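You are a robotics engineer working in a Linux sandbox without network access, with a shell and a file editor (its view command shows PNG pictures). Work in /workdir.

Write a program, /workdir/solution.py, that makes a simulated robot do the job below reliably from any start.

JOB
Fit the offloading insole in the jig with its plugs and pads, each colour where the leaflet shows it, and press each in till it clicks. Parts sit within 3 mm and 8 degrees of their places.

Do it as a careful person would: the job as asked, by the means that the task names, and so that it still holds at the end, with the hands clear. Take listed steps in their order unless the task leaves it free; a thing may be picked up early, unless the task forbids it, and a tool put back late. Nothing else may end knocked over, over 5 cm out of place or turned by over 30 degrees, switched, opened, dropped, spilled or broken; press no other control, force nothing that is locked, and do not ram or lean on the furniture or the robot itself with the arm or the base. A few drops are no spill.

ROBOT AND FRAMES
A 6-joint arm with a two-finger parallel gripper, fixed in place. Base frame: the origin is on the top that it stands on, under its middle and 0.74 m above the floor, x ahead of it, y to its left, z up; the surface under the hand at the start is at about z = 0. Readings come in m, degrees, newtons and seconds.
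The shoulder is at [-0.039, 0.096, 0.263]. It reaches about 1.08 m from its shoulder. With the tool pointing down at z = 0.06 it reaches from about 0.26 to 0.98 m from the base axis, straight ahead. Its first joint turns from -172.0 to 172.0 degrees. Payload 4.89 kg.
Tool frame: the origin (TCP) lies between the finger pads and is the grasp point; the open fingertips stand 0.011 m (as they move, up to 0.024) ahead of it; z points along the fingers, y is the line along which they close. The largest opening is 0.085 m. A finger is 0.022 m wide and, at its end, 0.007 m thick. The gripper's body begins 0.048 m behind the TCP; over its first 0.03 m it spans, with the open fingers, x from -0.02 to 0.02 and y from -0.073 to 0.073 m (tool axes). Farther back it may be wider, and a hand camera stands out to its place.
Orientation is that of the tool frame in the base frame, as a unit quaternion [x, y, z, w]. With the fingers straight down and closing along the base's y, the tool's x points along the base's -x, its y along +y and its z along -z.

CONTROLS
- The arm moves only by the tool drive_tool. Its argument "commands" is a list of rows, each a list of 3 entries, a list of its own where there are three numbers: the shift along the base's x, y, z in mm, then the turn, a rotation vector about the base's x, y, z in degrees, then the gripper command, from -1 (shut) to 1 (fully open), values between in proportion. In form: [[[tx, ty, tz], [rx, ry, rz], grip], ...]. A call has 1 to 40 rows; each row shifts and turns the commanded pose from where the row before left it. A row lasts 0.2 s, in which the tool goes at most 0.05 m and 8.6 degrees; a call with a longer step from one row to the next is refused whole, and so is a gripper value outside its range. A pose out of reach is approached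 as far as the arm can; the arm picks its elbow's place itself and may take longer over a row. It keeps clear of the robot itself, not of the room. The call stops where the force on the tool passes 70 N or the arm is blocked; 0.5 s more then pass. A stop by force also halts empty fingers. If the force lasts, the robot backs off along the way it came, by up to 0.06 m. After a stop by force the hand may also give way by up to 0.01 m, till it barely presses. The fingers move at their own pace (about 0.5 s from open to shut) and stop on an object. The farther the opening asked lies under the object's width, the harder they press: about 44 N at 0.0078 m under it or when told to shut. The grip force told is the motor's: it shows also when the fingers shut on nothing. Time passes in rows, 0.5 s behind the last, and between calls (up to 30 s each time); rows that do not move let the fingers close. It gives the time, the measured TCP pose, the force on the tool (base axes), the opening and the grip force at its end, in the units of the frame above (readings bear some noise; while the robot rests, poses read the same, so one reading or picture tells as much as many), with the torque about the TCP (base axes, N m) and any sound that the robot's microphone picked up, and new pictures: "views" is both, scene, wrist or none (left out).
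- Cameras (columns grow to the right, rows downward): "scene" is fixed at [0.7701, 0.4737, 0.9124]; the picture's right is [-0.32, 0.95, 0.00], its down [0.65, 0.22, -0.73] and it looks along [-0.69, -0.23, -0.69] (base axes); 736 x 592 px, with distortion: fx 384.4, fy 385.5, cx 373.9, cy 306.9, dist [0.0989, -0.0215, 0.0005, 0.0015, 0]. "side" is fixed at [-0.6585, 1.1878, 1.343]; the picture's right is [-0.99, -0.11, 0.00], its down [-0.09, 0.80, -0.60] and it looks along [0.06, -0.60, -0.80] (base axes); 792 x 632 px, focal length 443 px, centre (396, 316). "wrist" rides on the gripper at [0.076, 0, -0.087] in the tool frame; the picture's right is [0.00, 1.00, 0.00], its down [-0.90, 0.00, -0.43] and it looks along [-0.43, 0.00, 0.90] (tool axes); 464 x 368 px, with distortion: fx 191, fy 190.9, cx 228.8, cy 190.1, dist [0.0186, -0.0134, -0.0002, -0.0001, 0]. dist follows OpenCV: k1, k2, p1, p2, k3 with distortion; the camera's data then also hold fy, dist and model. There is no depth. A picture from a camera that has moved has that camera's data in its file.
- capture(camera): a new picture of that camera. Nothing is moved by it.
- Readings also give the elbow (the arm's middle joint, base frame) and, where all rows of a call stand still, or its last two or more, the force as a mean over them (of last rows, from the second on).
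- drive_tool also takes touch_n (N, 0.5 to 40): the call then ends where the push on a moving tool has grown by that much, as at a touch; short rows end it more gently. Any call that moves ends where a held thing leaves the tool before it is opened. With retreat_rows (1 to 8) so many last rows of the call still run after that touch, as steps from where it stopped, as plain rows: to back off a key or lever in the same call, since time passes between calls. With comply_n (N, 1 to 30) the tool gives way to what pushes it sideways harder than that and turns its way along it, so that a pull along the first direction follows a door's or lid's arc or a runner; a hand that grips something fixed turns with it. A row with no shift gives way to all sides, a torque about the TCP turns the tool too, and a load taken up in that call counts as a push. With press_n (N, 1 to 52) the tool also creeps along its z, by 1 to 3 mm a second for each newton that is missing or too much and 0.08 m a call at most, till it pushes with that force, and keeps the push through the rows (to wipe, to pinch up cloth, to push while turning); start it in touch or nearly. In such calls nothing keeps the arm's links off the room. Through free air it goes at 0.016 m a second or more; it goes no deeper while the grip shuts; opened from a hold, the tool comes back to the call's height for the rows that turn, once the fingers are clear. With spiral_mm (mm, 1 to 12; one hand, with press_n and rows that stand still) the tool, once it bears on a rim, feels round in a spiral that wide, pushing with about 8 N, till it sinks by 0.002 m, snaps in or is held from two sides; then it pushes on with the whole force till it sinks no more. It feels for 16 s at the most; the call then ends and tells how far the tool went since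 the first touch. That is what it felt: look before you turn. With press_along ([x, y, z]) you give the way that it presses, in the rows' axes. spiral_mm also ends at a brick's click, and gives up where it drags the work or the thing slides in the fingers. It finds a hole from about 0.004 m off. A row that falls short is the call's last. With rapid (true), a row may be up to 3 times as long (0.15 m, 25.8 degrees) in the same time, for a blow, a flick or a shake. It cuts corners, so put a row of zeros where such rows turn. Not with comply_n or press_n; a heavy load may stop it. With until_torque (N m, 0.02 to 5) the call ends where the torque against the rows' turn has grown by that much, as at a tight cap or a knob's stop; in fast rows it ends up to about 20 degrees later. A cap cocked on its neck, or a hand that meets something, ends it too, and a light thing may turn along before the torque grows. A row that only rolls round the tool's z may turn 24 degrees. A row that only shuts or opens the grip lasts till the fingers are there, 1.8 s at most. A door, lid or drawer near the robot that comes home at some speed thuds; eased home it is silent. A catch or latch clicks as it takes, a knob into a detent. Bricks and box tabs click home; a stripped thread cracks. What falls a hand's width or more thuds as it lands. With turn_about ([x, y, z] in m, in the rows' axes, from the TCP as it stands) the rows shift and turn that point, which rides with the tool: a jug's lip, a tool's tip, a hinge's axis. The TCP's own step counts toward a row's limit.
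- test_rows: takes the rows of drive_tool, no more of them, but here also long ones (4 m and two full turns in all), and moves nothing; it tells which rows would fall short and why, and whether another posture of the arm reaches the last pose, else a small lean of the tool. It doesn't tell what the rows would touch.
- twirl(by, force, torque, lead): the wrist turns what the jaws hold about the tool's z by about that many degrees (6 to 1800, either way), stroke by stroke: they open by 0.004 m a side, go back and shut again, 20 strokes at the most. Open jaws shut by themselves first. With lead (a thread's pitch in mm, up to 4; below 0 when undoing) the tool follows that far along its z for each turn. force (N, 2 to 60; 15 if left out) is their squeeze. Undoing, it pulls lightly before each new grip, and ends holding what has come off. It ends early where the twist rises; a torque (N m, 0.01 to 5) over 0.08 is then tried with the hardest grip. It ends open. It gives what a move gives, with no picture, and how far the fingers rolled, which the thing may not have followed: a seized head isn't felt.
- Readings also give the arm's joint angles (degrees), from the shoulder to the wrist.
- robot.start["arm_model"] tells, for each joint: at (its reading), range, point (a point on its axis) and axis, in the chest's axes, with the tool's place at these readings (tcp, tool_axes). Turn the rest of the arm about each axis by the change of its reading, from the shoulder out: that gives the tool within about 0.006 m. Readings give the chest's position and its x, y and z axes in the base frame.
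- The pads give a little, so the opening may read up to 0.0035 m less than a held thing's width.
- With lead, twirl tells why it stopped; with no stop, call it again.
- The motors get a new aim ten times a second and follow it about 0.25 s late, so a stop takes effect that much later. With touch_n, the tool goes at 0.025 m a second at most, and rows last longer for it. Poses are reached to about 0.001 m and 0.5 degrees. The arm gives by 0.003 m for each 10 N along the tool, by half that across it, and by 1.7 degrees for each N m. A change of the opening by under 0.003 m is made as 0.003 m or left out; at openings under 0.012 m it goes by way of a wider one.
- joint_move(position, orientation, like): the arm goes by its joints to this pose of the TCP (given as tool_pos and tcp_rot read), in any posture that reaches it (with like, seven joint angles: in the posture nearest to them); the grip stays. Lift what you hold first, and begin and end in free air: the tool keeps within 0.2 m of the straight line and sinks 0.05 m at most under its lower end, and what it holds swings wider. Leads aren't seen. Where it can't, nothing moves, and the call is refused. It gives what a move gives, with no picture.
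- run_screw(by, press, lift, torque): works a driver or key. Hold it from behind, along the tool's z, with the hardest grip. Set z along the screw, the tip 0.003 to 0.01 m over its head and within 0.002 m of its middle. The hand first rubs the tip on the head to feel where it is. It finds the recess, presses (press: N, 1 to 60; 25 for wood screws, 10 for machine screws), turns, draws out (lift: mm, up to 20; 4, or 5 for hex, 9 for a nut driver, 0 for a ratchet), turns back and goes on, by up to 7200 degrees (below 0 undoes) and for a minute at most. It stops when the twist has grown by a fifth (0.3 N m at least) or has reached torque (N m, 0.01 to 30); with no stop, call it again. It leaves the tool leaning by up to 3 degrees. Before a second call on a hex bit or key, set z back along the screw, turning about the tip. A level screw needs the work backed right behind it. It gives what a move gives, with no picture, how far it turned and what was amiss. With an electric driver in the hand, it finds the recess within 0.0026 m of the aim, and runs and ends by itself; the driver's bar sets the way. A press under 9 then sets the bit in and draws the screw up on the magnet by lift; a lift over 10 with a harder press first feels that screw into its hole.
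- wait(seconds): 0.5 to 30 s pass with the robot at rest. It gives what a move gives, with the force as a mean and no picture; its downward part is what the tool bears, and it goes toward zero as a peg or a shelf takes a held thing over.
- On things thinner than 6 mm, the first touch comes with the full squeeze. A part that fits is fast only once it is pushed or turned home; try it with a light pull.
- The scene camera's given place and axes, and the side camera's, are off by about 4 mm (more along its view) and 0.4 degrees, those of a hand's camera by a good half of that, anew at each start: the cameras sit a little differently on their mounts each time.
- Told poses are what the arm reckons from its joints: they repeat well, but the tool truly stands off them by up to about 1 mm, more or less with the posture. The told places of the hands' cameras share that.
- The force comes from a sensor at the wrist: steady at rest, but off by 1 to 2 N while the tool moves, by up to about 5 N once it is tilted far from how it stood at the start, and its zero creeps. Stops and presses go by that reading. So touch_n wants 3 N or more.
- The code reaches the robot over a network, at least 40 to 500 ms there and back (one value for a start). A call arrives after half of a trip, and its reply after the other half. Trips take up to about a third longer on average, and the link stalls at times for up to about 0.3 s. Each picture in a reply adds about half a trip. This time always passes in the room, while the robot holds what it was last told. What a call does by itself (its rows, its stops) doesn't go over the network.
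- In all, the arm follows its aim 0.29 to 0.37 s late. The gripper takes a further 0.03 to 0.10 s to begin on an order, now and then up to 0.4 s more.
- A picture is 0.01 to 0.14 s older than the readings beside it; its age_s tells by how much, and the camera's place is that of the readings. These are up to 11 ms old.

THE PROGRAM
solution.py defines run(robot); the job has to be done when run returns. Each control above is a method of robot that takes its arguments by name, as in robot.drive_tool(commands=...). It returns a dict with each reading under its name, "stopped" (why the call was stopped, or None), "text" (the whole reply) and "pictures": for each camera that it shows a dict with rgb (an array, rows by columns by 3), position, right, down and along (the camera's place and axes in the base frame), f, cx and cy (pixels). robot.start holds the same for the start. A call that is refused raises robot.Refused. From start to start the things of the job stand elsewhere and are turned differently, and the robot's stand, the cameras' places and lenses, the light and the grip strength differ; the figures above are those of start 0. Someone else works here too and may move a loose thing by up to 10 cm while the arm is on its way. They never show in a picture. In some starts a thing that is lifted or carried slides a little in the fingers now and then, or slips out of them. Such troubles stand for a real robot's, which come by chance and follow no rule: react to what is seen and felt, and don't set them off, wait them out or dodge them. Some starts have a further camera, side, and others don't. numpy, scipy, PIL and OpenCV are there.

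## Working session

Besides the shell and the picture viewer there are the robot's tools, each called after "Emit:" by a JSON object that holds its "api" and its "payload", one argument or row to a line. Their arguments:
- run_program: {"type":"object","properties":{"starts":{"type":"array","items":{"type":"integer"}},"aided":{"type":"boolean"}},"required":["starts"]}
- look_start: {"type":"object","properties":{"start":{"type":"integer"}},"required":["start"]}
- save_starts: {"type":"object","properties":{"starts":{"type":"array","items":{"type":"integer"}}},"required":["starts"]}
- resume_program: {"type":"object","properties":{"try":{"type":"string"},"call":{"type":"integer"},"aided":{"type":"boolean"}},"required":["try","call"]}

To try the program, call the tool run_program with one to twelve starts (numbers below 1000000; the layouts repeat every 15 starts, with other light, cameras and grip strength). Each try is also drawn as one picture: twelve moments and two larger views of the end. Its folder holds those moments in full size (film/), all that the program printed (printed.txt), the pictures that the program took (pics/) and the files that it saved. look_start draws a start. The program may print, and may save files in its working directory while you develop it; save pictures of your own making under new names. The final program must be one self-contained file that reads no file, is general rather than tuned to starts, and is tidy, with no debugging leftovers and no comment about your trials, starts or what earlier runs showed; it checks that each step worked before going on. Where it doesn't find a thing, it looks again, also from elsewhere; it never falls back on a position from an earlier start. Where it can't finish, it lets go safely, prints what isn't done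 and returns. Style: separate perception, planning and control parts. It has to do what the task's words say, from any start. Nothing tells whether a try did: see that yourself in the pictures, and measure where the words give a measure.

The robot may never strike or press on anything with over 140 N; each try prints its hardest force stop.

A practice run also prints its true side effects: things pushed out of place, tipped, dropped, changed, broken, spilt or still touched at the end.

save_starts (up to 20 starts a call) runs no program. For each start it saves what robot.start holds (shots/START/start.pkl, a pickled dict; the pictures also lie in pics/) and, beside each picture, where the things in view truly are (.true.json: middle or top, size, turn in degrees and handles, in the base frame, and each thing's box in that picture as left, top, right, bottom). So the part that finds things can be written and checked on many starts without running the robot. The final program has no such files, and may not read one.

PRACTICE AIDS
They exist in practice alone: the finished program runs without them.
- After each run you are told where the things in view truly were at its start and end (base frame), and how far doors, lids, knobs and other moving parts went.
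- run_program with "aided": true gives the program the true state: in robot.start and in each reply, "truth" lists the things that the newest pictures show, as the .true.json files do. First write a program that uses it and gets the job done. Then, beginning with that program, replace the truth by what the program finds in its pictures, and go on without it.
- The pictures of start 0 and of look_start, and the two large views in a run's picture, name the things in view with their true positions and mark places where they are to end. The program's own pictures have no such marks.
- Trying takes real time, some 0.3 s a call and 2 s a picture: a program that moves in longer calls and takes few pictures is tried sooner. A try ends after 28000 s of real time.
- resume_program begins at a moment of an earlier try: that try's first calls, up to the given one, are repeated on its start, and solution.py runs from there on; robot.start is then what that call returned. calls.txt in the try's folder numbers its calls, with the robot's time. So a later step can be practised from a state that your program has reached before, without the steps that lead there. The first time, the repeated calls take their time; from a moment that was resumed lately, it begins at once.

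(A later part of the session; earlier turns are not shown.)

```bash
cd /workdir && wc -l src/*.py dev/debug.py && cat src/00_head.py src/10_kit.py
```

```text
  106 src/00_head.py
  137 src/10_kit.py
  126 src/20_see.py
  130 src/22_fit.py
  108 src/24_insole.py
   59 src/26_leaflet.py
  221 src/28_parts.py
  229 src/30_reach.py
  159 src/32_grasp.py
  132 src/40_arm.py
  375 src/42_job.py
   58 dev/debug.py
 1840 total
"""Fits the offloading insole with its plugs and pads, as its leaflet shows.

The file has four parts: geometry (what the hand and the kit look like), perception (where
things are in pictures), planning (grasps and clear paths) and control (the moves and the job).
Lengths are in metres and angles in degrees unless a name says otherwise.
"""
import functools
import itertools
from dataclasses import dataclass

import cv2
import numpy as np
from scipy import ndimage
from scipy.optimize import least_squares
from scipy.spatial import ConvexHull, cKDTree
from scipy.spatial.transform import Rotation

MM = 0.001
UP = np.array([0.0, 0.0, 1.0])


# ======================================================================================
# Geometry: poses
# ======================================================================================

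def unit(v):
    v = np.asarray(v, float)
    return v / np.maximum(np.linalg.norm(v, axis=-1, keepdims=True), 1e-12)


def turn(axis, degrees):
    """Rotation matrix about an axis, given as a vector or as 'x', 'y' or 'z'."""
    if isinstance(axis, str):
        axis = np.eye(3)["xyz".index(axis)]
    return cv2.Rodrigues(unit(axis) * np.radians(degrees))[0]


def rotvec(matrix):
    return Rotation.from_matrix(matrix).as_rotvec(degrees=True)


def from_rotvec(vector):
    return cv2.Rodrigues(np.radians(np.asarray(vector, float)))[0]


def wrap(degrees, period=360.0):
    return (degrees + period / 2) % period - period / 2


def angle_between(a, b):
    return np.degrees(np.arccos(np.clip(unit(a) @ unit(b), -1, 1)))


def shortest_turn(a, b):
    """The least rotation that takes direction a to direction b."""
    axis = np.cross(a, b)
    return turn(axis, angle_between(a, b)) if np.linalg.norm(axis) > 1e-9 else np.eye(3)


class Pose:
    """A rigid placement: rotation matrix R and position p."""

    def __init__(self, R=None, p=(0, 0, 0)):
        self.R = np.eye(3) if R is None else np.array(R, float)
        self.p = np.array(p, float)

    def __matmul__(self, other):
        return Pose(self.R @ other.R, self.R @ other.p + self.p)

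    def __call__(self, points):
        return np.asarray(points, float) @ self.R.T + self.p

    def inv(self):
        return Pose(self.R.T, -self.R.T @ self.p)

    def shifted(self, shift):
        return Pose(self.R, self.p + shift)

    def nudged(self, step):
        """Moved by step[:3] (mm) and turned in place by step[3:] (degrees), in the outer axes."""
        return Pose(from_rotvec(step[3:]) @ self.R, self.p + np.asarray(step[:3]) * MM)

    def step_from(self, other):
        """The step with which other.nudged gives this pose."""
        return np.r_[(self.p - other.p) / MM, rotvec(self.R @ other.R.T)]

    @property
    def yaw(self):
        return np.degrees(np.arctan2(self.R[1, 0] - self.R[0, 1], self.R[0, 0] + self.R[1, 1]))

    @property
    def tilt(self):
        return angle_between(self.R[:, 2], UP)


def level(position, yaw):
    return Pose(turn("z", yaw), position)


FINGERS_DOWN = np.diag([-1.0, 1.0, -1.0])


def hand_down(yaw):
    """Tool axes with the fingers down and the hand camera looking towards this bearing."""
    return turn("z", yaw) @ FINGERS_DOWN


# ======================================================================================
# Geometry: the hand and the kit
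# ======================================================================================

MAX_OPENING, REST_OPENING = 0.085, 0.026
FINGER_WIDTH = 0.022
FINGER_THICKNESS = 0.007


def fingertip_reach(opening):
    """How far the fingertips stand ahead of the TCP; they swing forward as the jaws close."""
    return float(np.interp(opening, [0, 0.014, 0.025, 0.04, 0.055, 0.07, 0.085],
                           [0.0236, 0.0238, 0.0235, 0.0222, 0.0196, 0.016, 0.0106]))


def hand_solids(opening):
    """Convex pieces (tool frame) that cover what the hand camera sees of the hand."""
    tip, half = fingertip_reach(opening), opening / 2
    solids = [np.array(list(itertools.product((-0.02, 0.03), (-0.09, 0.09), (-0.075, -0.05))))]
    for side in (-1, 1):
        for width, section in ((0.011, [(0, 0), (0.007, 0), (0, 0.04), (0.014, 0.04), (0.014, 0.012)]),
                               (0.015, [(0.002, 0.03), (0.018, 0.028), (0.045, 0.06), (0, 0.085), (0.055, 0.085)])):
            solids.append(np.array([[x, side * (half + y), tip - z] for x in (-width, width) for y, z in section]))
    return solids


def rounded_outline(circles, corners, grow=0.0):
    """Anticlockwise convex outline round regular polygons, each given as (x, y, radius) in mm."""
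    a = np.arange(corners) * 2 * np.pi / corners
    points = np.vstack([np.c_[x + (r + grow) * np.cos(a), y + (r + grow) * np.sin(a)] for x, y, r in circles])
    return points[ConvexHull(points).vertices] * MM


def at_height(outline, z):
    return np.c_[outline, np.full(len(outline), z)]


class Shape:
    """A convex part: a lead-in chamfer, an upright wall, and on top a narrow bevel or a crown.

    Its frame lies in the middle of its underside and has the insole's axes when it is fitted.
    """

    LEAD_IN, WALL_TOP, BEVEL = 1 * MM, 10 * MM, 0.5 * MM
    WAIST = (LEAD_IN + WALL_TOP) / 2

    def __init__(self, circles, corners, crown=0, symmetry=1):
        self.middle = rounded_outline(circles, corners).mean(axis=0)
        ring = lambda grow: rounded_outline(circles, corners, grow / MM / np.cos(np.pi / corners)) - self.middle
        self.outline, self.pocket = ring(0), ring(0.4 * MM)
        layers = [(ring(-self.LEAD_IN), 0), (self.outline, self.LEAD_IN), (self.outline, self.WALL_TOP)]
        if crown:
            layers += [(self.outline * np.cos(a), self.WALL_TOP + crown * MM * np.sin(a))
                       for a in np.radians([24, 46, 68, 86])]
        else:
            layers += [(ring(-self.BEVEL), self.WALL_TOP + self.BEVEL)]
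        self.points = np.vstack([at_height(*layer) for layer in layers])
        self.flat_top = not crown
        self.height = self.points[:, 2].max()
        self.centre = np.array([0, 0, self.WAIST])
        self.radius = np.linalg.norm(self.outline, axis=1).max()
        moments = cv2.moments(np.float32(self.outline / MM))
        self.area = moments["m00"] * MM * MM
        self.centroid = np.array([moments["m10"], moments["m01"], 0]) / moments["m00"] * MM
        self.symmetry = symmetry

    def equivalents(self):
        """The turns about its axis after which the part looks the same."""
        return [Pose(turn("z", 360 * k / self.symmetry)) for k in range(self.symmetry)]

    def about_centre(self, R, centre):
        """The pose that has these axes and puts the middle of the wall at a point."""
        return Pose(R, centre - R @ self.centre)

    def overturned(self, pose):
        return self.about_centre(pose.R @ turn("x", 180), pose(self.centre))


HEXAGON = Shape([(0, 0, 8.08)], 6, symmetry=6)
HEEL = Shape([(-108, 0, 18)], 24, symmetry=12)
ARCH = Shape([(-54, 12, 7), (-16, 14, 12)], 12, crown=7)
WEDGE = Shape([(-62, -20, 9.5), (-6, -27, 6.5)], 12, crown=3)
DOME = Shape([(12, -3, 7), (29, 0, 14)], 12, crown=5)
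TOE_BAR = Shape([(98, 2, 7.5), (84, -22, 6)], 12, crown=3)

SHAPE_OF = {"red": HEXAGON, "yellow": HEXAGON, "blue": HEXAGON, "pink": HEEL,
            "purple": WEDGE, "green": ARCH, "orange": TOE_BAR, "teal": DOME}

# Colours as log(red / green), log(blue / green) and brightness, all relative to the insole's.
TINTS = {"red": (0.78, -0.01, 0.9), "yellow": (0.09, -0.75, 1.0), "blue": (-0.39, 0.43, 0.85),
         "pink": (0.34, 0.17, 1.0), "purple": (0.2, 0.51, 0.95), "green": (-0.51, -0.43, 0.8),
         "orange": (0.4, -0.62, 1.05), "teal": (-0.74, 0.09, 0.85),
         "wood": (0.13, -0.23, 0.97), "insole": (0.0, 0.0, 1.0), "table": (-0.05, 0.07, 1.0),
         "jig": (-0.1, 0.2, 0.65)}


@dataclass(eq=False)
class Socket:
    """A pocket of the insole. The insole's frame lies on its top, with x towards the toes."""
    name: str
    shape: Shape
    place: np.ndarray

    @property
    def rim(self):
        return self.shape.pocket + self.place

    def mouth(self, insole):
        return insole @ Pose(p=[*self.place, 0])


SOCKETS = [Socket(name, HEXAGON, np.array(place) * MM) for name, place in (
    ("big toe", (116, 26)), ("first ball", (63, 36)), ("second ball", (66, 18)),
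    ("third ball", (64, 0)), ("fourth ball", (58, -17.5)), ("fifth ball", (50, -35)))]
SOCKETS += [Socket(name, shape, shape.middle) for name, shape in (
    ("heel", HEEL), ("side wedge", WEDGE), ("arch", ARCH), ("toe bar", TOE_BAR), ("forefoot dome", DOME))]

INSOLE_EDGE = MM * np.array([
    (141.73, 21.49), (137.79, 30.37), (132.73, 36.73), (124.83, 42.64), (116.75, 45.74),
    (108.03, 47.00), (84.54, 49.14), (65.00, 51.03), (52.74, 51.77), (43.49, 50.57), (31.45, 48.24),
    (4.25, 41.75), (-19.28, 36.42), (-33.52, 34.49), (-43.00, 34.05), (-56.24, 34.24), (-81.98, 35.60),
    (-107.50, 36.83), (-115.26, 35.53), (-124.08, 32.14), (-132.02, 26.02), (-137.04, 19.77),
    (-141.60, 9.84), (-142.81, -1.25), (-141.55, -9.27), (-138.12, -18.06), (-132.44, -25.69),
    (-124.37, -31.96), (-115.05, -35.72), (-99.99, -37.42), (-60.02, -40.55), (-26.03, -43.28),
    (-2.00, -45.98), (29.99, -49.37), (55.50, -51.97), (68.50, -49.75), (74.85, -47.15),
    (80.95, -44.42), (110.65, -27.00), (128.62, -16.19), (133.00, -12.50), (139.20, -3.72),
    (142.00, 3.75), (142.97, 13.25)])
JIG = np.array([[-0.163, -0.07], [0.163, -0.07], [0.163, 0.078], [-0.163, 0.078]])
BOARD_TOP, JIG_TOP, INSOLE_TOP = 0.008, 0.011, 0.023
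POCKET_DEPTH = 0.009

# The leaflet's frame lies on the table under the middle of its lower edge, with y to its back.
LEAFLET_WIDTH, LEAFLET_DEPTH, LEAFLET_HEIGHT = 0.42, 0.2, 0.265
SHEET = Pose(turn("x", 60))
PLAN_ORIGIN, PLAN_SCALE = np.array([0.136, 0.0517, 0]), 0.427
STEP_ORDER = ("red", "yellow", "blue", "pink", "purple", "green", "orange", "teal")
```

```bash
cd /workdir && cat src/30_reach.py src/32_grasp.py
```

```text
# ======================================================================================
# Planning: reach, clearance and routes
# ======================================================================================

@dataclass(frozen=True)
class Stance:
    """The wrist's posture and the jaws' opening. The flipped wrist reaches nearer to the base."""
    flipped: bool
    opening: float = REST_OPENING


class Kinematics:
    """The arm with its elbow up; the link lengths come from the robot's own model."""

    def __init__(self, start):
        model = start["arm_model"]
        point, axis = np.array(model["point"]), np.array(model["axis"])
        tcp, tool_z = np.array(model["tcp"]), np.array(model["tool_axes"])[2]
        self.origin = point[0] + start["chest position"]
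        self.limits = np.array(model["range"])[[0, 1, 3, 4, 5, 6]]
        self.limits[2, 0] += 6
        self.upper_arm = np.linalg.norm(np.cross(point[3] - point[1], axis[1]))
        self.forearm = np.linalg.norm(np.cross(point[4] - point[3], axis[1]))
        self.hand = (tcp - point[5]) @ tool_z
        self.wrist = abs((point[5] - tcp) @ axis[5])
        self.offset = (point[5] - point[0]) @ axis[1]

    def solve(self, tool, flipped):
        """The six joint angles and the links' corners for a tool pose; None if out of reach."""
        z, sign = tool.R[:, 2], -1 if flipped else 1
        hub = tool.p - self.hand * z - self.origin
        radius = np.hypot(hub[0], hub[1])
        if radius < self.offset + 0.02:
            return None
        pan = np.arctan2(hub[1], hub[0]) - np.arcsin(self.offset / radius)
        out, side = np.array([np.cos(pan), np.sin(pan), 0]), np.array([-np.sin(pan), np.cos(pan), 0])
        back = sign * unit(out * z[2] - UP * (out @ z))
        knuckle = hub + self.wrist * back
        r, h = knuckle @ out, knuckle[2]
        cosine = (r * r + h * h - self.upper_arm ** 2 - self.forearm ** 2) / (2 * self.upper_arm * self.forearm)
        if abs(cosine) > 1 or abs(z @ side) > 0.93:
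            return None
        bend = np.arccos(cosine)
        lift = np.arctan2(r, h) - np.arctan2(self.forearm * np.sin(bend), self.upper_arm + self.forearm * cosine)
        pitch = lift + bend - np.arctan2(back[2], -back @ out)
        roll = np.arctan2(-tool.R[:, 1] @ back, tool.R[:, 0] @ back)
        angles = np.degrees([pan, lift, bend, pitch, sign * np.arccos(z @ side), roll])
        angles[3] = self.limits[3].mean() + wrap(angles[3] - self.limits[3].mean())
        elbow, shoulder = self.upper_arm * (np.sin(lift) * out + np.cos(lift) * UP), self.offset * side
        return angles, self.origin + np.array([shoulder, shoulder + elbow, elbow, knuckle - shoulder, knuckle, hub])


def box_distance(points, low, high):
    out = np.maximum(np.subtract(low, points), np.subtract(points, high))
    return np.linalg.norm(np.maximum(out, 0), axis=-1) + np.minimum(out.max(axis=-1), 0)


def segment_distance(points, a, b):
    a, b = np.asarray(a, float), np.asarray(b, float)
    t = np.clip((points - a) @ (b - a) / ((b - a) @ (b - a)), 0, 1)
    return np.linalg.norm(points - a - t[:, None] * (b - a), axis=-1)


def chain(a, b, count, radius):
    """Balls (x, y, z, radius) along a link."""
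    return np.c_[np.linspace(a, b, count), np.full(count, radius)]


HAND_BALLS = np.array([
    (0, 0, -0.21, 0.045), (0, 0, -0.17, 0.043), (0, 0, -0.135, 0.041), (0, 0, -0.105, 0.04), (0, 0, -0.07, 0.026),
    (0, 0.047, -0.065, 0.026), (0, -0.047, -0.065, 0.026), (0, 0.05, -0.035, 0.02), (0, -0.05, -0.035, 0.02),
    (0.082, 0, -0.1, 0.027), (0.055, 0, -0.125, 0.025)])


def finger_corners(opening):
    tip = fingertip_reach(opening)
    return np.array([(x * FINGER_WIDTH / 2, side * (opening / 2 + y), tip - z) for x in (-1, 1) for side in (-1, 1)
                     for y, z in ((0, 0), (FINGER_THICKNESS, 0), (0.014, 0.012), (0.018, 0.03))])


class Room:
    """What the arm has to keep clear of, and routes that do."""

    MARGIN = 0.012
    TRAVEL_HEIGHT = 0.075

    def __init__(self, kinematics):
        self.kinematics = kinematics
        self.insole = None
        self.leaflet = None
        self.leaflet_play = 0.0
        self.heaps = np.zeros((0, 4))
        self.parts = np.zeros((0, 4))

    def wall_distance(self, points):
        """Distances from the tall things: the robot's stand with its mast, and the leaflet."""
        distance = np.minimum.reduce([
            box_distance(points, [-0.125, -0.217, 0.068], [0.152, 0.127, 0.1]),
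            box_distance(points, [-0.11, -0.2, 0], [0.13, 0.11, 0.1]),
            segment_distance(points, [-0.085, -0.17, 0.1], [-0.085, -0.17, 1.1]) - 0.03])
        if self.leaflet is None:
            return distance
        local, half = self.leaflet.inv()(points), LEAFLET_WIDTH / 2 + 2 * self.leaflet_play
        stand = box_distance(local, [-half, 0, 0], [half, LEAFLET_DEPTH, LEAFLET_HEIGHT])
        return np.minimum(distance, np.maximum(stand, local @ SHEET.R[:, 2]) - self.leaflet_play)

    def ground_distance(self, points):
        """Distances from the low things: boards, jig, cloth and loose parts."""
        distance = points[:, 2] - BOARD_TOP
        if self.insole is not None:
            jig = box_distance(self.insole.inv()(points), [*JIG[0], -INSOLE_TOP], [*JIG[2], 0.008])
            distance = np.minimum(distance, jig)
        posts = np.vstack([self.heaps, self.parts])
        if len(posts):
            aside = np.linalg.norm(points[:, None, :2] - posts[:, :2], axis=-1) - posts[:, 2]
            above = points[:, 2:] - posts[:, 3]
            distance = np.minimum(distance, np.hypot(np.maximum(aside, 0), np.maximum(above, 0)).min(axis=1))
        return distance

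    def clearance(self, tool, stance, working=False):
        """The least gap of the arm at a pose; fingers at work are let down among the low things."""
        solution = self.kinematics.solve(tool, stance.flipped)
        if solution is None:
            return -1.0
        angles, corner = solution
        limits, origin = self.kinematics.limits, self.kinematics.origin
        hand = np.c_[tool(HAND_BALLS[:, :3]), HAND_BALLS[:, 3]]
        wrist = np.vstack([chain(corner[3], corner[4], 4, 0.055), chain(corner[4], corner[5], 3, 0.055), hand])
        body = np.vstack([chain(corner[0], corner[1], 8, 0.06), chain(corner[2], corner[3], 9, 0.045), wrist])
        whole = np.vstack([body, np.pad(tool(finger_corners(stance.opening)), ((0, 0), (0, 1)))])
        low = body if working else whole
        return min(
            2 * MM * (np.minimum(angles - limits[:, 0], limits[:, 1] - angles).min() - 3),
            (self.wall_distance(whole[:, :3]) - whole[:, 3]).min(),
            (self.ground_distance(low[:, :3]) - low[:, 3]).min(),
            (segment_distance(wrist[:, :3], origin - 0.16 * UP, origin + 0.02 * UP) - 0.065 - wrist[:, 3]).min(),
            (segment_distance(wrist[:, :3], origin, corner[0]) - 0.065 - wrist[:, 3]).min(),
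            (segment_distance(wrist[:, :3], corner[0], corner[1]) - 0.05 - wrist[:, 3]).min(),
            (segment_distance(hand[2:, :3], corner[2], corner[3]) - 0.045 - hand[2:, 3]).min())

    def postures_at(self, point):
        """The wrist postures in which the hand, pointing down and mostly free to turn, gets there."""
        return [flipped for flipped in (False, True) if sum(
            self.clearance(Pose(hand_down(yaw), [*point[:2], z]), Stance(flipped), working=True) > self.MARGIN
            for yaw in range(0, 360, 45) for z in (0.045, 0.08)) >= 8]

    def in_line_of_sight(self, eye, point):
        return self.wall_distance(np.linspace(eye, point, 16)[:-2]).min() > 0.006

    def coordinates(self, tool, flipped):
        """Position, heading (counted on through full turns, as the last joint winds) and lean."""
        lean = shortest_turn(-UP, tool.R[:, 2])
        heading = Pose(lean.T @ tool.R @ FINGERS_DOWN).yaw
        solution = self.kinematics.solve(tool, flipped)
        if solution is not None:
            wound = solution[0][0] - solution[0][5] + 180 * flipped
            heading = wound + wrap(heading - wound)
        return np.r_[tool.p, heading, rotvec(lean)[:2]]

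    def route(self, start, goal, stance):
        """Tool poses, a row apart, that lead clear of everything to the goal; None if there are none."""
        a, b = self.coordinates(start, stance.flipped), self.coordinates(goal, stance.flipped)
        ends = [(pose.p, max(self.clearance(pose, stance), -0.02) - 2 * MM) for pose in (start, goal)]

        def clear(pose):
            need = min(self.MARGIN, *(gap + 0.15 * np.linalg.norm(pose.p - end) for end, gap in ends))
            return self.clearance(pose, stance) > need

        for corners in self.detours(a, b, start.R[:, 2], goal.R[:, 2]):
            path = [pose for first, second in zip(corners, corners[1:]) for pose in leg(first, second)]
            if all(map(clear, path[::3])) and all(map(clear, path)):
                return path
        return None

    def detours(self, a, b, a_axis, b_axis):
        """Corner lists from a to b: straight, then raised, drawn back, or swung round the base."""
        if np.linalg.norm(a[:3] - b[:3]) < 0.14 or min(a[2], b[2]) > self.TRAVEL_HEIGHT:
            yield [a, b]
        centre = self.kinematics.origin[:2]
        for height, back, radius in itertools.product((self.TRAVEL_HEIGHT, 0.13, 0.2, 0.36), (0, 0.09),
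                                                      (None, 0.33, 0.45)):
            first, last = a - np.r_[back * a_axis, 0, 0, 0], b - np.r_[back * b_axis, 0, 0, 0]
            up, down = first.copy(), last.copy()
            up[2], down[2] = max(first[2], height), max(last[2], height)
            between = np.linspace(up, down, 5 if radius else 0)
            if radius:
                bearings = np.linspace(*(np.arctan2(*(end[:2] - centre)[::-1]) for end in (up, down)), 5)
                between[:, :2] = centre + radius * np.c_[np.cos(bearings), np.sin(bearings)]
            yield [a, first, up, *between, down, last, b]

    def flip_places(self, tool):
        """Poses with room all round for turning the wrist over, the handiest first."""
        places = []
        for bearing, radius in itertools.product(range(-110, 120, 10), (0.34, 0.4)):
            point = self.kinematics.origin * [1, 1, 0] + turn("z", bearing) @ [radius, 0, 0.18]
            place = Pose(hand_down(bearing + 70), point)
            if self.insole.inv()(point)[1] < 0.1 and all(
                    self.clearance(place, Stance(flipped)) > self.MARGIN for flipped in (False, True)):
                room = min(self.wall_distance(point[None] + 0.05 * UP)[0], 0.3)
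                places.append((0.15 * np.linalg.norm(point - tool.p) - room, place))
        return [place for _, place in sorted(places, key=lambda entry: entry[0])]


def leg(a, b):
    """Poses a row apart between two sets of coordinates."""
    d = b - a
    rows = max(np.linalg.norm(d[:3]) / 0.04, (abs(d[3]) + np.hypot(d[4], d[5])) / 7.5)
    return [Pose(from_rotvec([*c[4:], 0]) @ hand_down(c[3]), c[:3])
            for c in np.linspace(a, b, int(np.ceil(rows - 1e-3)) + 1)[1:]]


def viewpoints(point, distance, slant, mount, heading, firm_heading=False, taken=()):
    """Tool poses that show a point above the fingers in the picture, with their costs.

    The line of sight should be slant degrees off the vertical and unlike those already taken.
    """
    options = []
    for swing, tilt, side in itertools.product(range(-150, 181, 30), range(-30, 46, 15), (-32, 0, 32)):
        R = hand_down(heading + swing) @ turn("y", -tilt)
        sight = R @ mount.R @ unit([np.tan(np.radians(side)), -0.4, 1])
        cost = abs(angle_between(sight, -UP) - slant) / 6 + abs(tilt) / 25
        cost += abs(swing) / 15 + abs(side) / 16 if firm_heading else abs(swing) / 70
        cost += sum(max(0.0, 45 - angle_between(sight, other)) / 6 for other in taken)
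        for stretch in (1, 1.2, 1.5, 2):
            tool = Pose(R, point - sight * distance * stretch - R @ mount.p)
            options.append((cost + 9 * np.log(stretch), tool))
    return options


# ======================================================================================
# Planning: grasps
# ======================================================================================

APPROACH = 0.03
HOVER = 0.016
FITTING_BITE = 1 * MM


@dataclass
class Grip:
    """Two opposite places on a part's wall; a firm grip has a jaw flat on a side."""
    across: np.ndarray
    middle: np.ndarray
    width: float
    firm: bool

    def tool(self, roll=0, offset=0.0, bite=0.0):
        """The tool in the part's frame, rolled about the jaws' line, its tips a bite past the middle."""
        z = turn(self.across, roll) @ -UP
        x = np.cross(self.across, z)
        return Pose(np.c_[x, self.across, z], self.middle - offset * x + (bite - fingertip_reach(self.width)) * z)


@functools.lru_cache(maxsize=None)
def grips_of(shape):
    sides = np.roll(shape.outline, -1, axis=0) - shape.outline
    normals = np.round(np.degrees(np.arctan2(-sides[:, 0], sides[:, 1])), 2)
    grips = []
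    for bearing in np.unique(np.r_[normals, normals + 180, np.arange(0, 360, 15)] % 360):
        along, across, _ = turn("z", bearing - 90).T
        t, s = shape.outline @ along[:2], shape.outline @ across[:2]
        faces = [t[s > s.max() - 0.05 * MM], t[s < s.min() + 0.05 * MM]]
        low, high = max(face.min() for face in faces), min(face.max() for face in faces)
        firm = low < high + 0.5 * MM and max(map(len, faces)) > 1
        if low - high < min(0.012, 0.35 * np.ptp(s)):
            slack = max(0.0, 5 * MM - abs(high - low) / 2) if firm else 0.0
            at = (low + high) / 2 + np.clip(shape.centroid @ along - (low + high) / 2, -slack, slack)
            grips.append(Grip(across, at * along + (s.max() + s.min()) / 2 * across + shape.centre, np.ptp(s), firm))
    return grips


def free_gap(terrain, tool, width, bites=(0.0,)):
    """For each further advance of the tool, the widest room beside the part that the fingers have."""
    gaps = np.zeros(len(bites))
    for gap in (2.5 * MM, 5 * MM):
        section = [(y, 0) for y in np.linspace(0, gap + FINGER_THICKNESS, 5)] + [(gap + 0.014, 0.012), (0, 0.015)]
        skin = np.array([(x, side * (width / 2 + y), fingertip_reach(width) - z) for y, z in section
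                         for x in np.linspace(-FINGER_WIDTH / 2, FINGER_WIDTH / 2, 5) for side in (-1, 1)])
        points = tool(skin) + np.multiply.outer(bites, tool.R[:, 2])[:, None]
        gaps[(points[..., 2] - terrain.under(points)).min(axis=1) > 1 * MM] = gap
    return gaps


def backed_off(tool, distance=APPROACH):
    return tool.shifted(-distance * tool.R[:, 2])


@dataclass
class Plan:
    """Where to take a part and where to bring it; hold is the part's pose in the tool's frame."""
    pick: Pose
    drop: Pose
    hold: Pose
    width: float
    stance: Stance


def workable(room, tool, stance):
    return all(room.clearance(pose, stance, working=True) > 3 * MM for pose in (tool, backed_off(tool)))


def plan_fitting(part, socket, room, tool_now, flipped):
    """A straight grip from above on an upright part that also reaches its socket, or None."""
    mouth, narrowest = socket.mouth(room.insole), min(grip.width for grip in grips_of(part.shape))
    heading = lambda tool: room.coordinates(tool, flipped)[3]
    options = []
    for grip in grips_of(part.shape):
        grasp = grip.tool(bite=FITTING_BITE)
        pick = part.pose @ grasp
        gap = free_gap(part.terrain, pick, grip.width)[0]
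        stance = Stance(flipped, grip.width + 2 * gap)
        if grip.firm and grip.width < 1.12 * narrowest and gap and workable(room, pick, stance):
            for equivalent in part.shape.equivalents():
                drop = mouth @ equivalent @ grasp
                behind_camera = np.linalg.norm((drop([0.08, 0, 0]) - room.insole.p)[:2])
                cost = (abs(heading(pick) - heading(tool_now)) / 200 + abs(heading(drop) - heading(pick)) / 100
                        + behind_camera / 0.08 + (grip.width - narrowest - gap) / MM)
                options.append((cost, Plan(pick, drop, (equivalent @ grasp).inv() @ equivalent, grip.width, stance)))
    options.sort(key=lambda option: option[0])
    return next((plan for _, plan in options if workable(room, plan.drop, plan.stance)), None)


def best_release(shape, hold, width):
    """The tool's tilt that leaves a held part most nearly upright: cost, tilt and the tool's height."""
    tilts = np.arange(-60, 26, 5)
    ups = -np.c_[np.sin(np.radians(tilts)), np.zeros(len(tilts)), np.cos(np.radians(tilts))]
    lean = np.degrees(np.arccos(np.clip(ups @ hold.R[:, 2], -1, 1)))
    heights = hold(shape.points) @ ups.T
    lowest = np.minimum(heights.min(axis=0), (finger_corners(width) @ ups.T).min(axis=0) - MM)
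    fall = heights.min(axis=0) - lowest
    on_long_side = np.ptp(heights, axis=0) < 1.3 * min(grip.width for grip in grips_of(shape))
    outcome = np.minimum.reduce([np.where(lean < 32, lean / 10, 99),
                                 np.where(on_long_side, 12 + np.abs(lean - 85) / 5, 99), 24 + (180 - lean) / 8])
    costs = outcome + fall / (1.5 * MM) + 99 * (fall > 5 * MM) + np.abs(tilts) / 40
    k = np.argmin(costs)
    return costs[k], tilts[k], -lowest[k]


def awkward_grasps(part):
    """Grasps on a part however it lies, each with the best way to put it down; the best first."""
    bites = np.arange(4, -3.1, -1) * MM
    contact = np.linspace(-4.5, 4.5, 10) * MM
    options = []
    for grip, roll in itertools.product(grips_of(part.shape), range(-180, 180, 10)):
        axes = (part.pose @ grip.tool(roll)).R
        lean, list_, dip = angle_between(axes[:, 2], -UP), *np.degrees(np.arcsin([abs(axes[2, 1]), -axes[2, 0]]))
        if lean > 62 or list_ > 38 or dip > 35:
            continue
        for offset in (-6 * MM, -3 * MM, 0, 3 * MM, 6 * MM):
            gaps = np.minimum(free_gap(part.terrain, part.pose @ grip.tool(roll, offset), grip.width, bites),
                              (MAX_OPENING - grip.width) / 2)
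            for k in np.flatnonzero(gaps)[:3:2]:
                grasp = grip.tool(roll, offset, bites[k])
                line = grasp.inv()(grip.middle + np.outer(contact, UP))
                held = np.sum((np.abs(line[:, 0]) < FINGER_WIDTH / 2) & (line[:, 2] < fingertip_reach(grip.width)))
                if held >= 2:
                    cost, tilt, height = best_release(part.shape, grasp.inv(), grip.width)
                    cost += (max(0, 7 - held) * 0.8 + max(0, 2 - bites[k] / MM) * 0.6 + lean / 40 + list_ / 15
                             + 1.0 * (not grip.firm) + abs(offset) / 0.012 + (5 * MM - gaps[k]) / 0.002)
                    options.append((cost, grasp, grip.width, gaps[k], tilt, height))
    return sorted((option for option in options if option[0] < 90), key=lambda option: option[0])


def plan_release(room, spots, hold, shape, tilt, height, tool_now, stance):
    """The tool pose that puts a held part down on the first of the spots that it can reach."""
    heading = room.coordinates(tool_now, stance.flipped)[3]
    for spot, swing in itertools.product(spots, sorted(range(-150, 181, 30), key=abs)):
        R = hand_down(heading + swing) @ turn("y", -tilt)
        drop = Pose(R, spot - R @ hold(shape.centre) * [1, 1, 0] + height * UP)
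        if room.clearance(drop, stance, working=True) > 6 * MM and workable(room, drop, stance):
            return drop
    return None


def plan_moving(part, room, spots, postures, tried):
    """A plan that brings a part to a free spot, as nearly upright as one grip can; or None."""
    options = [(option[0] + 2.5 * rank, flipped, *option[1:])
               for option in awkward_grasps(part) for rank, flipped in enumerate(postures)]
    for _, flipped, grasp, width, gap, tilt, height in sorted(options, key=lambda option: option[0]):
        pick, stance = part.pose @ grasp, Stance(flipped, width + 2 * gap)
        new = all(np.linalg.norm(pick.step_from(other) / [1, 1, 1, 2, 2, 2]) > 12 for other in tried)
        if new and workable(room, pick, stance):
            drop = plan_release(room, spots, grasp.inv(), part.shape, tilt, height, pick, stance)
            if drop is not None:
                return Plan(pick, drop, grasp.inv(), width, stance)
    return None
```

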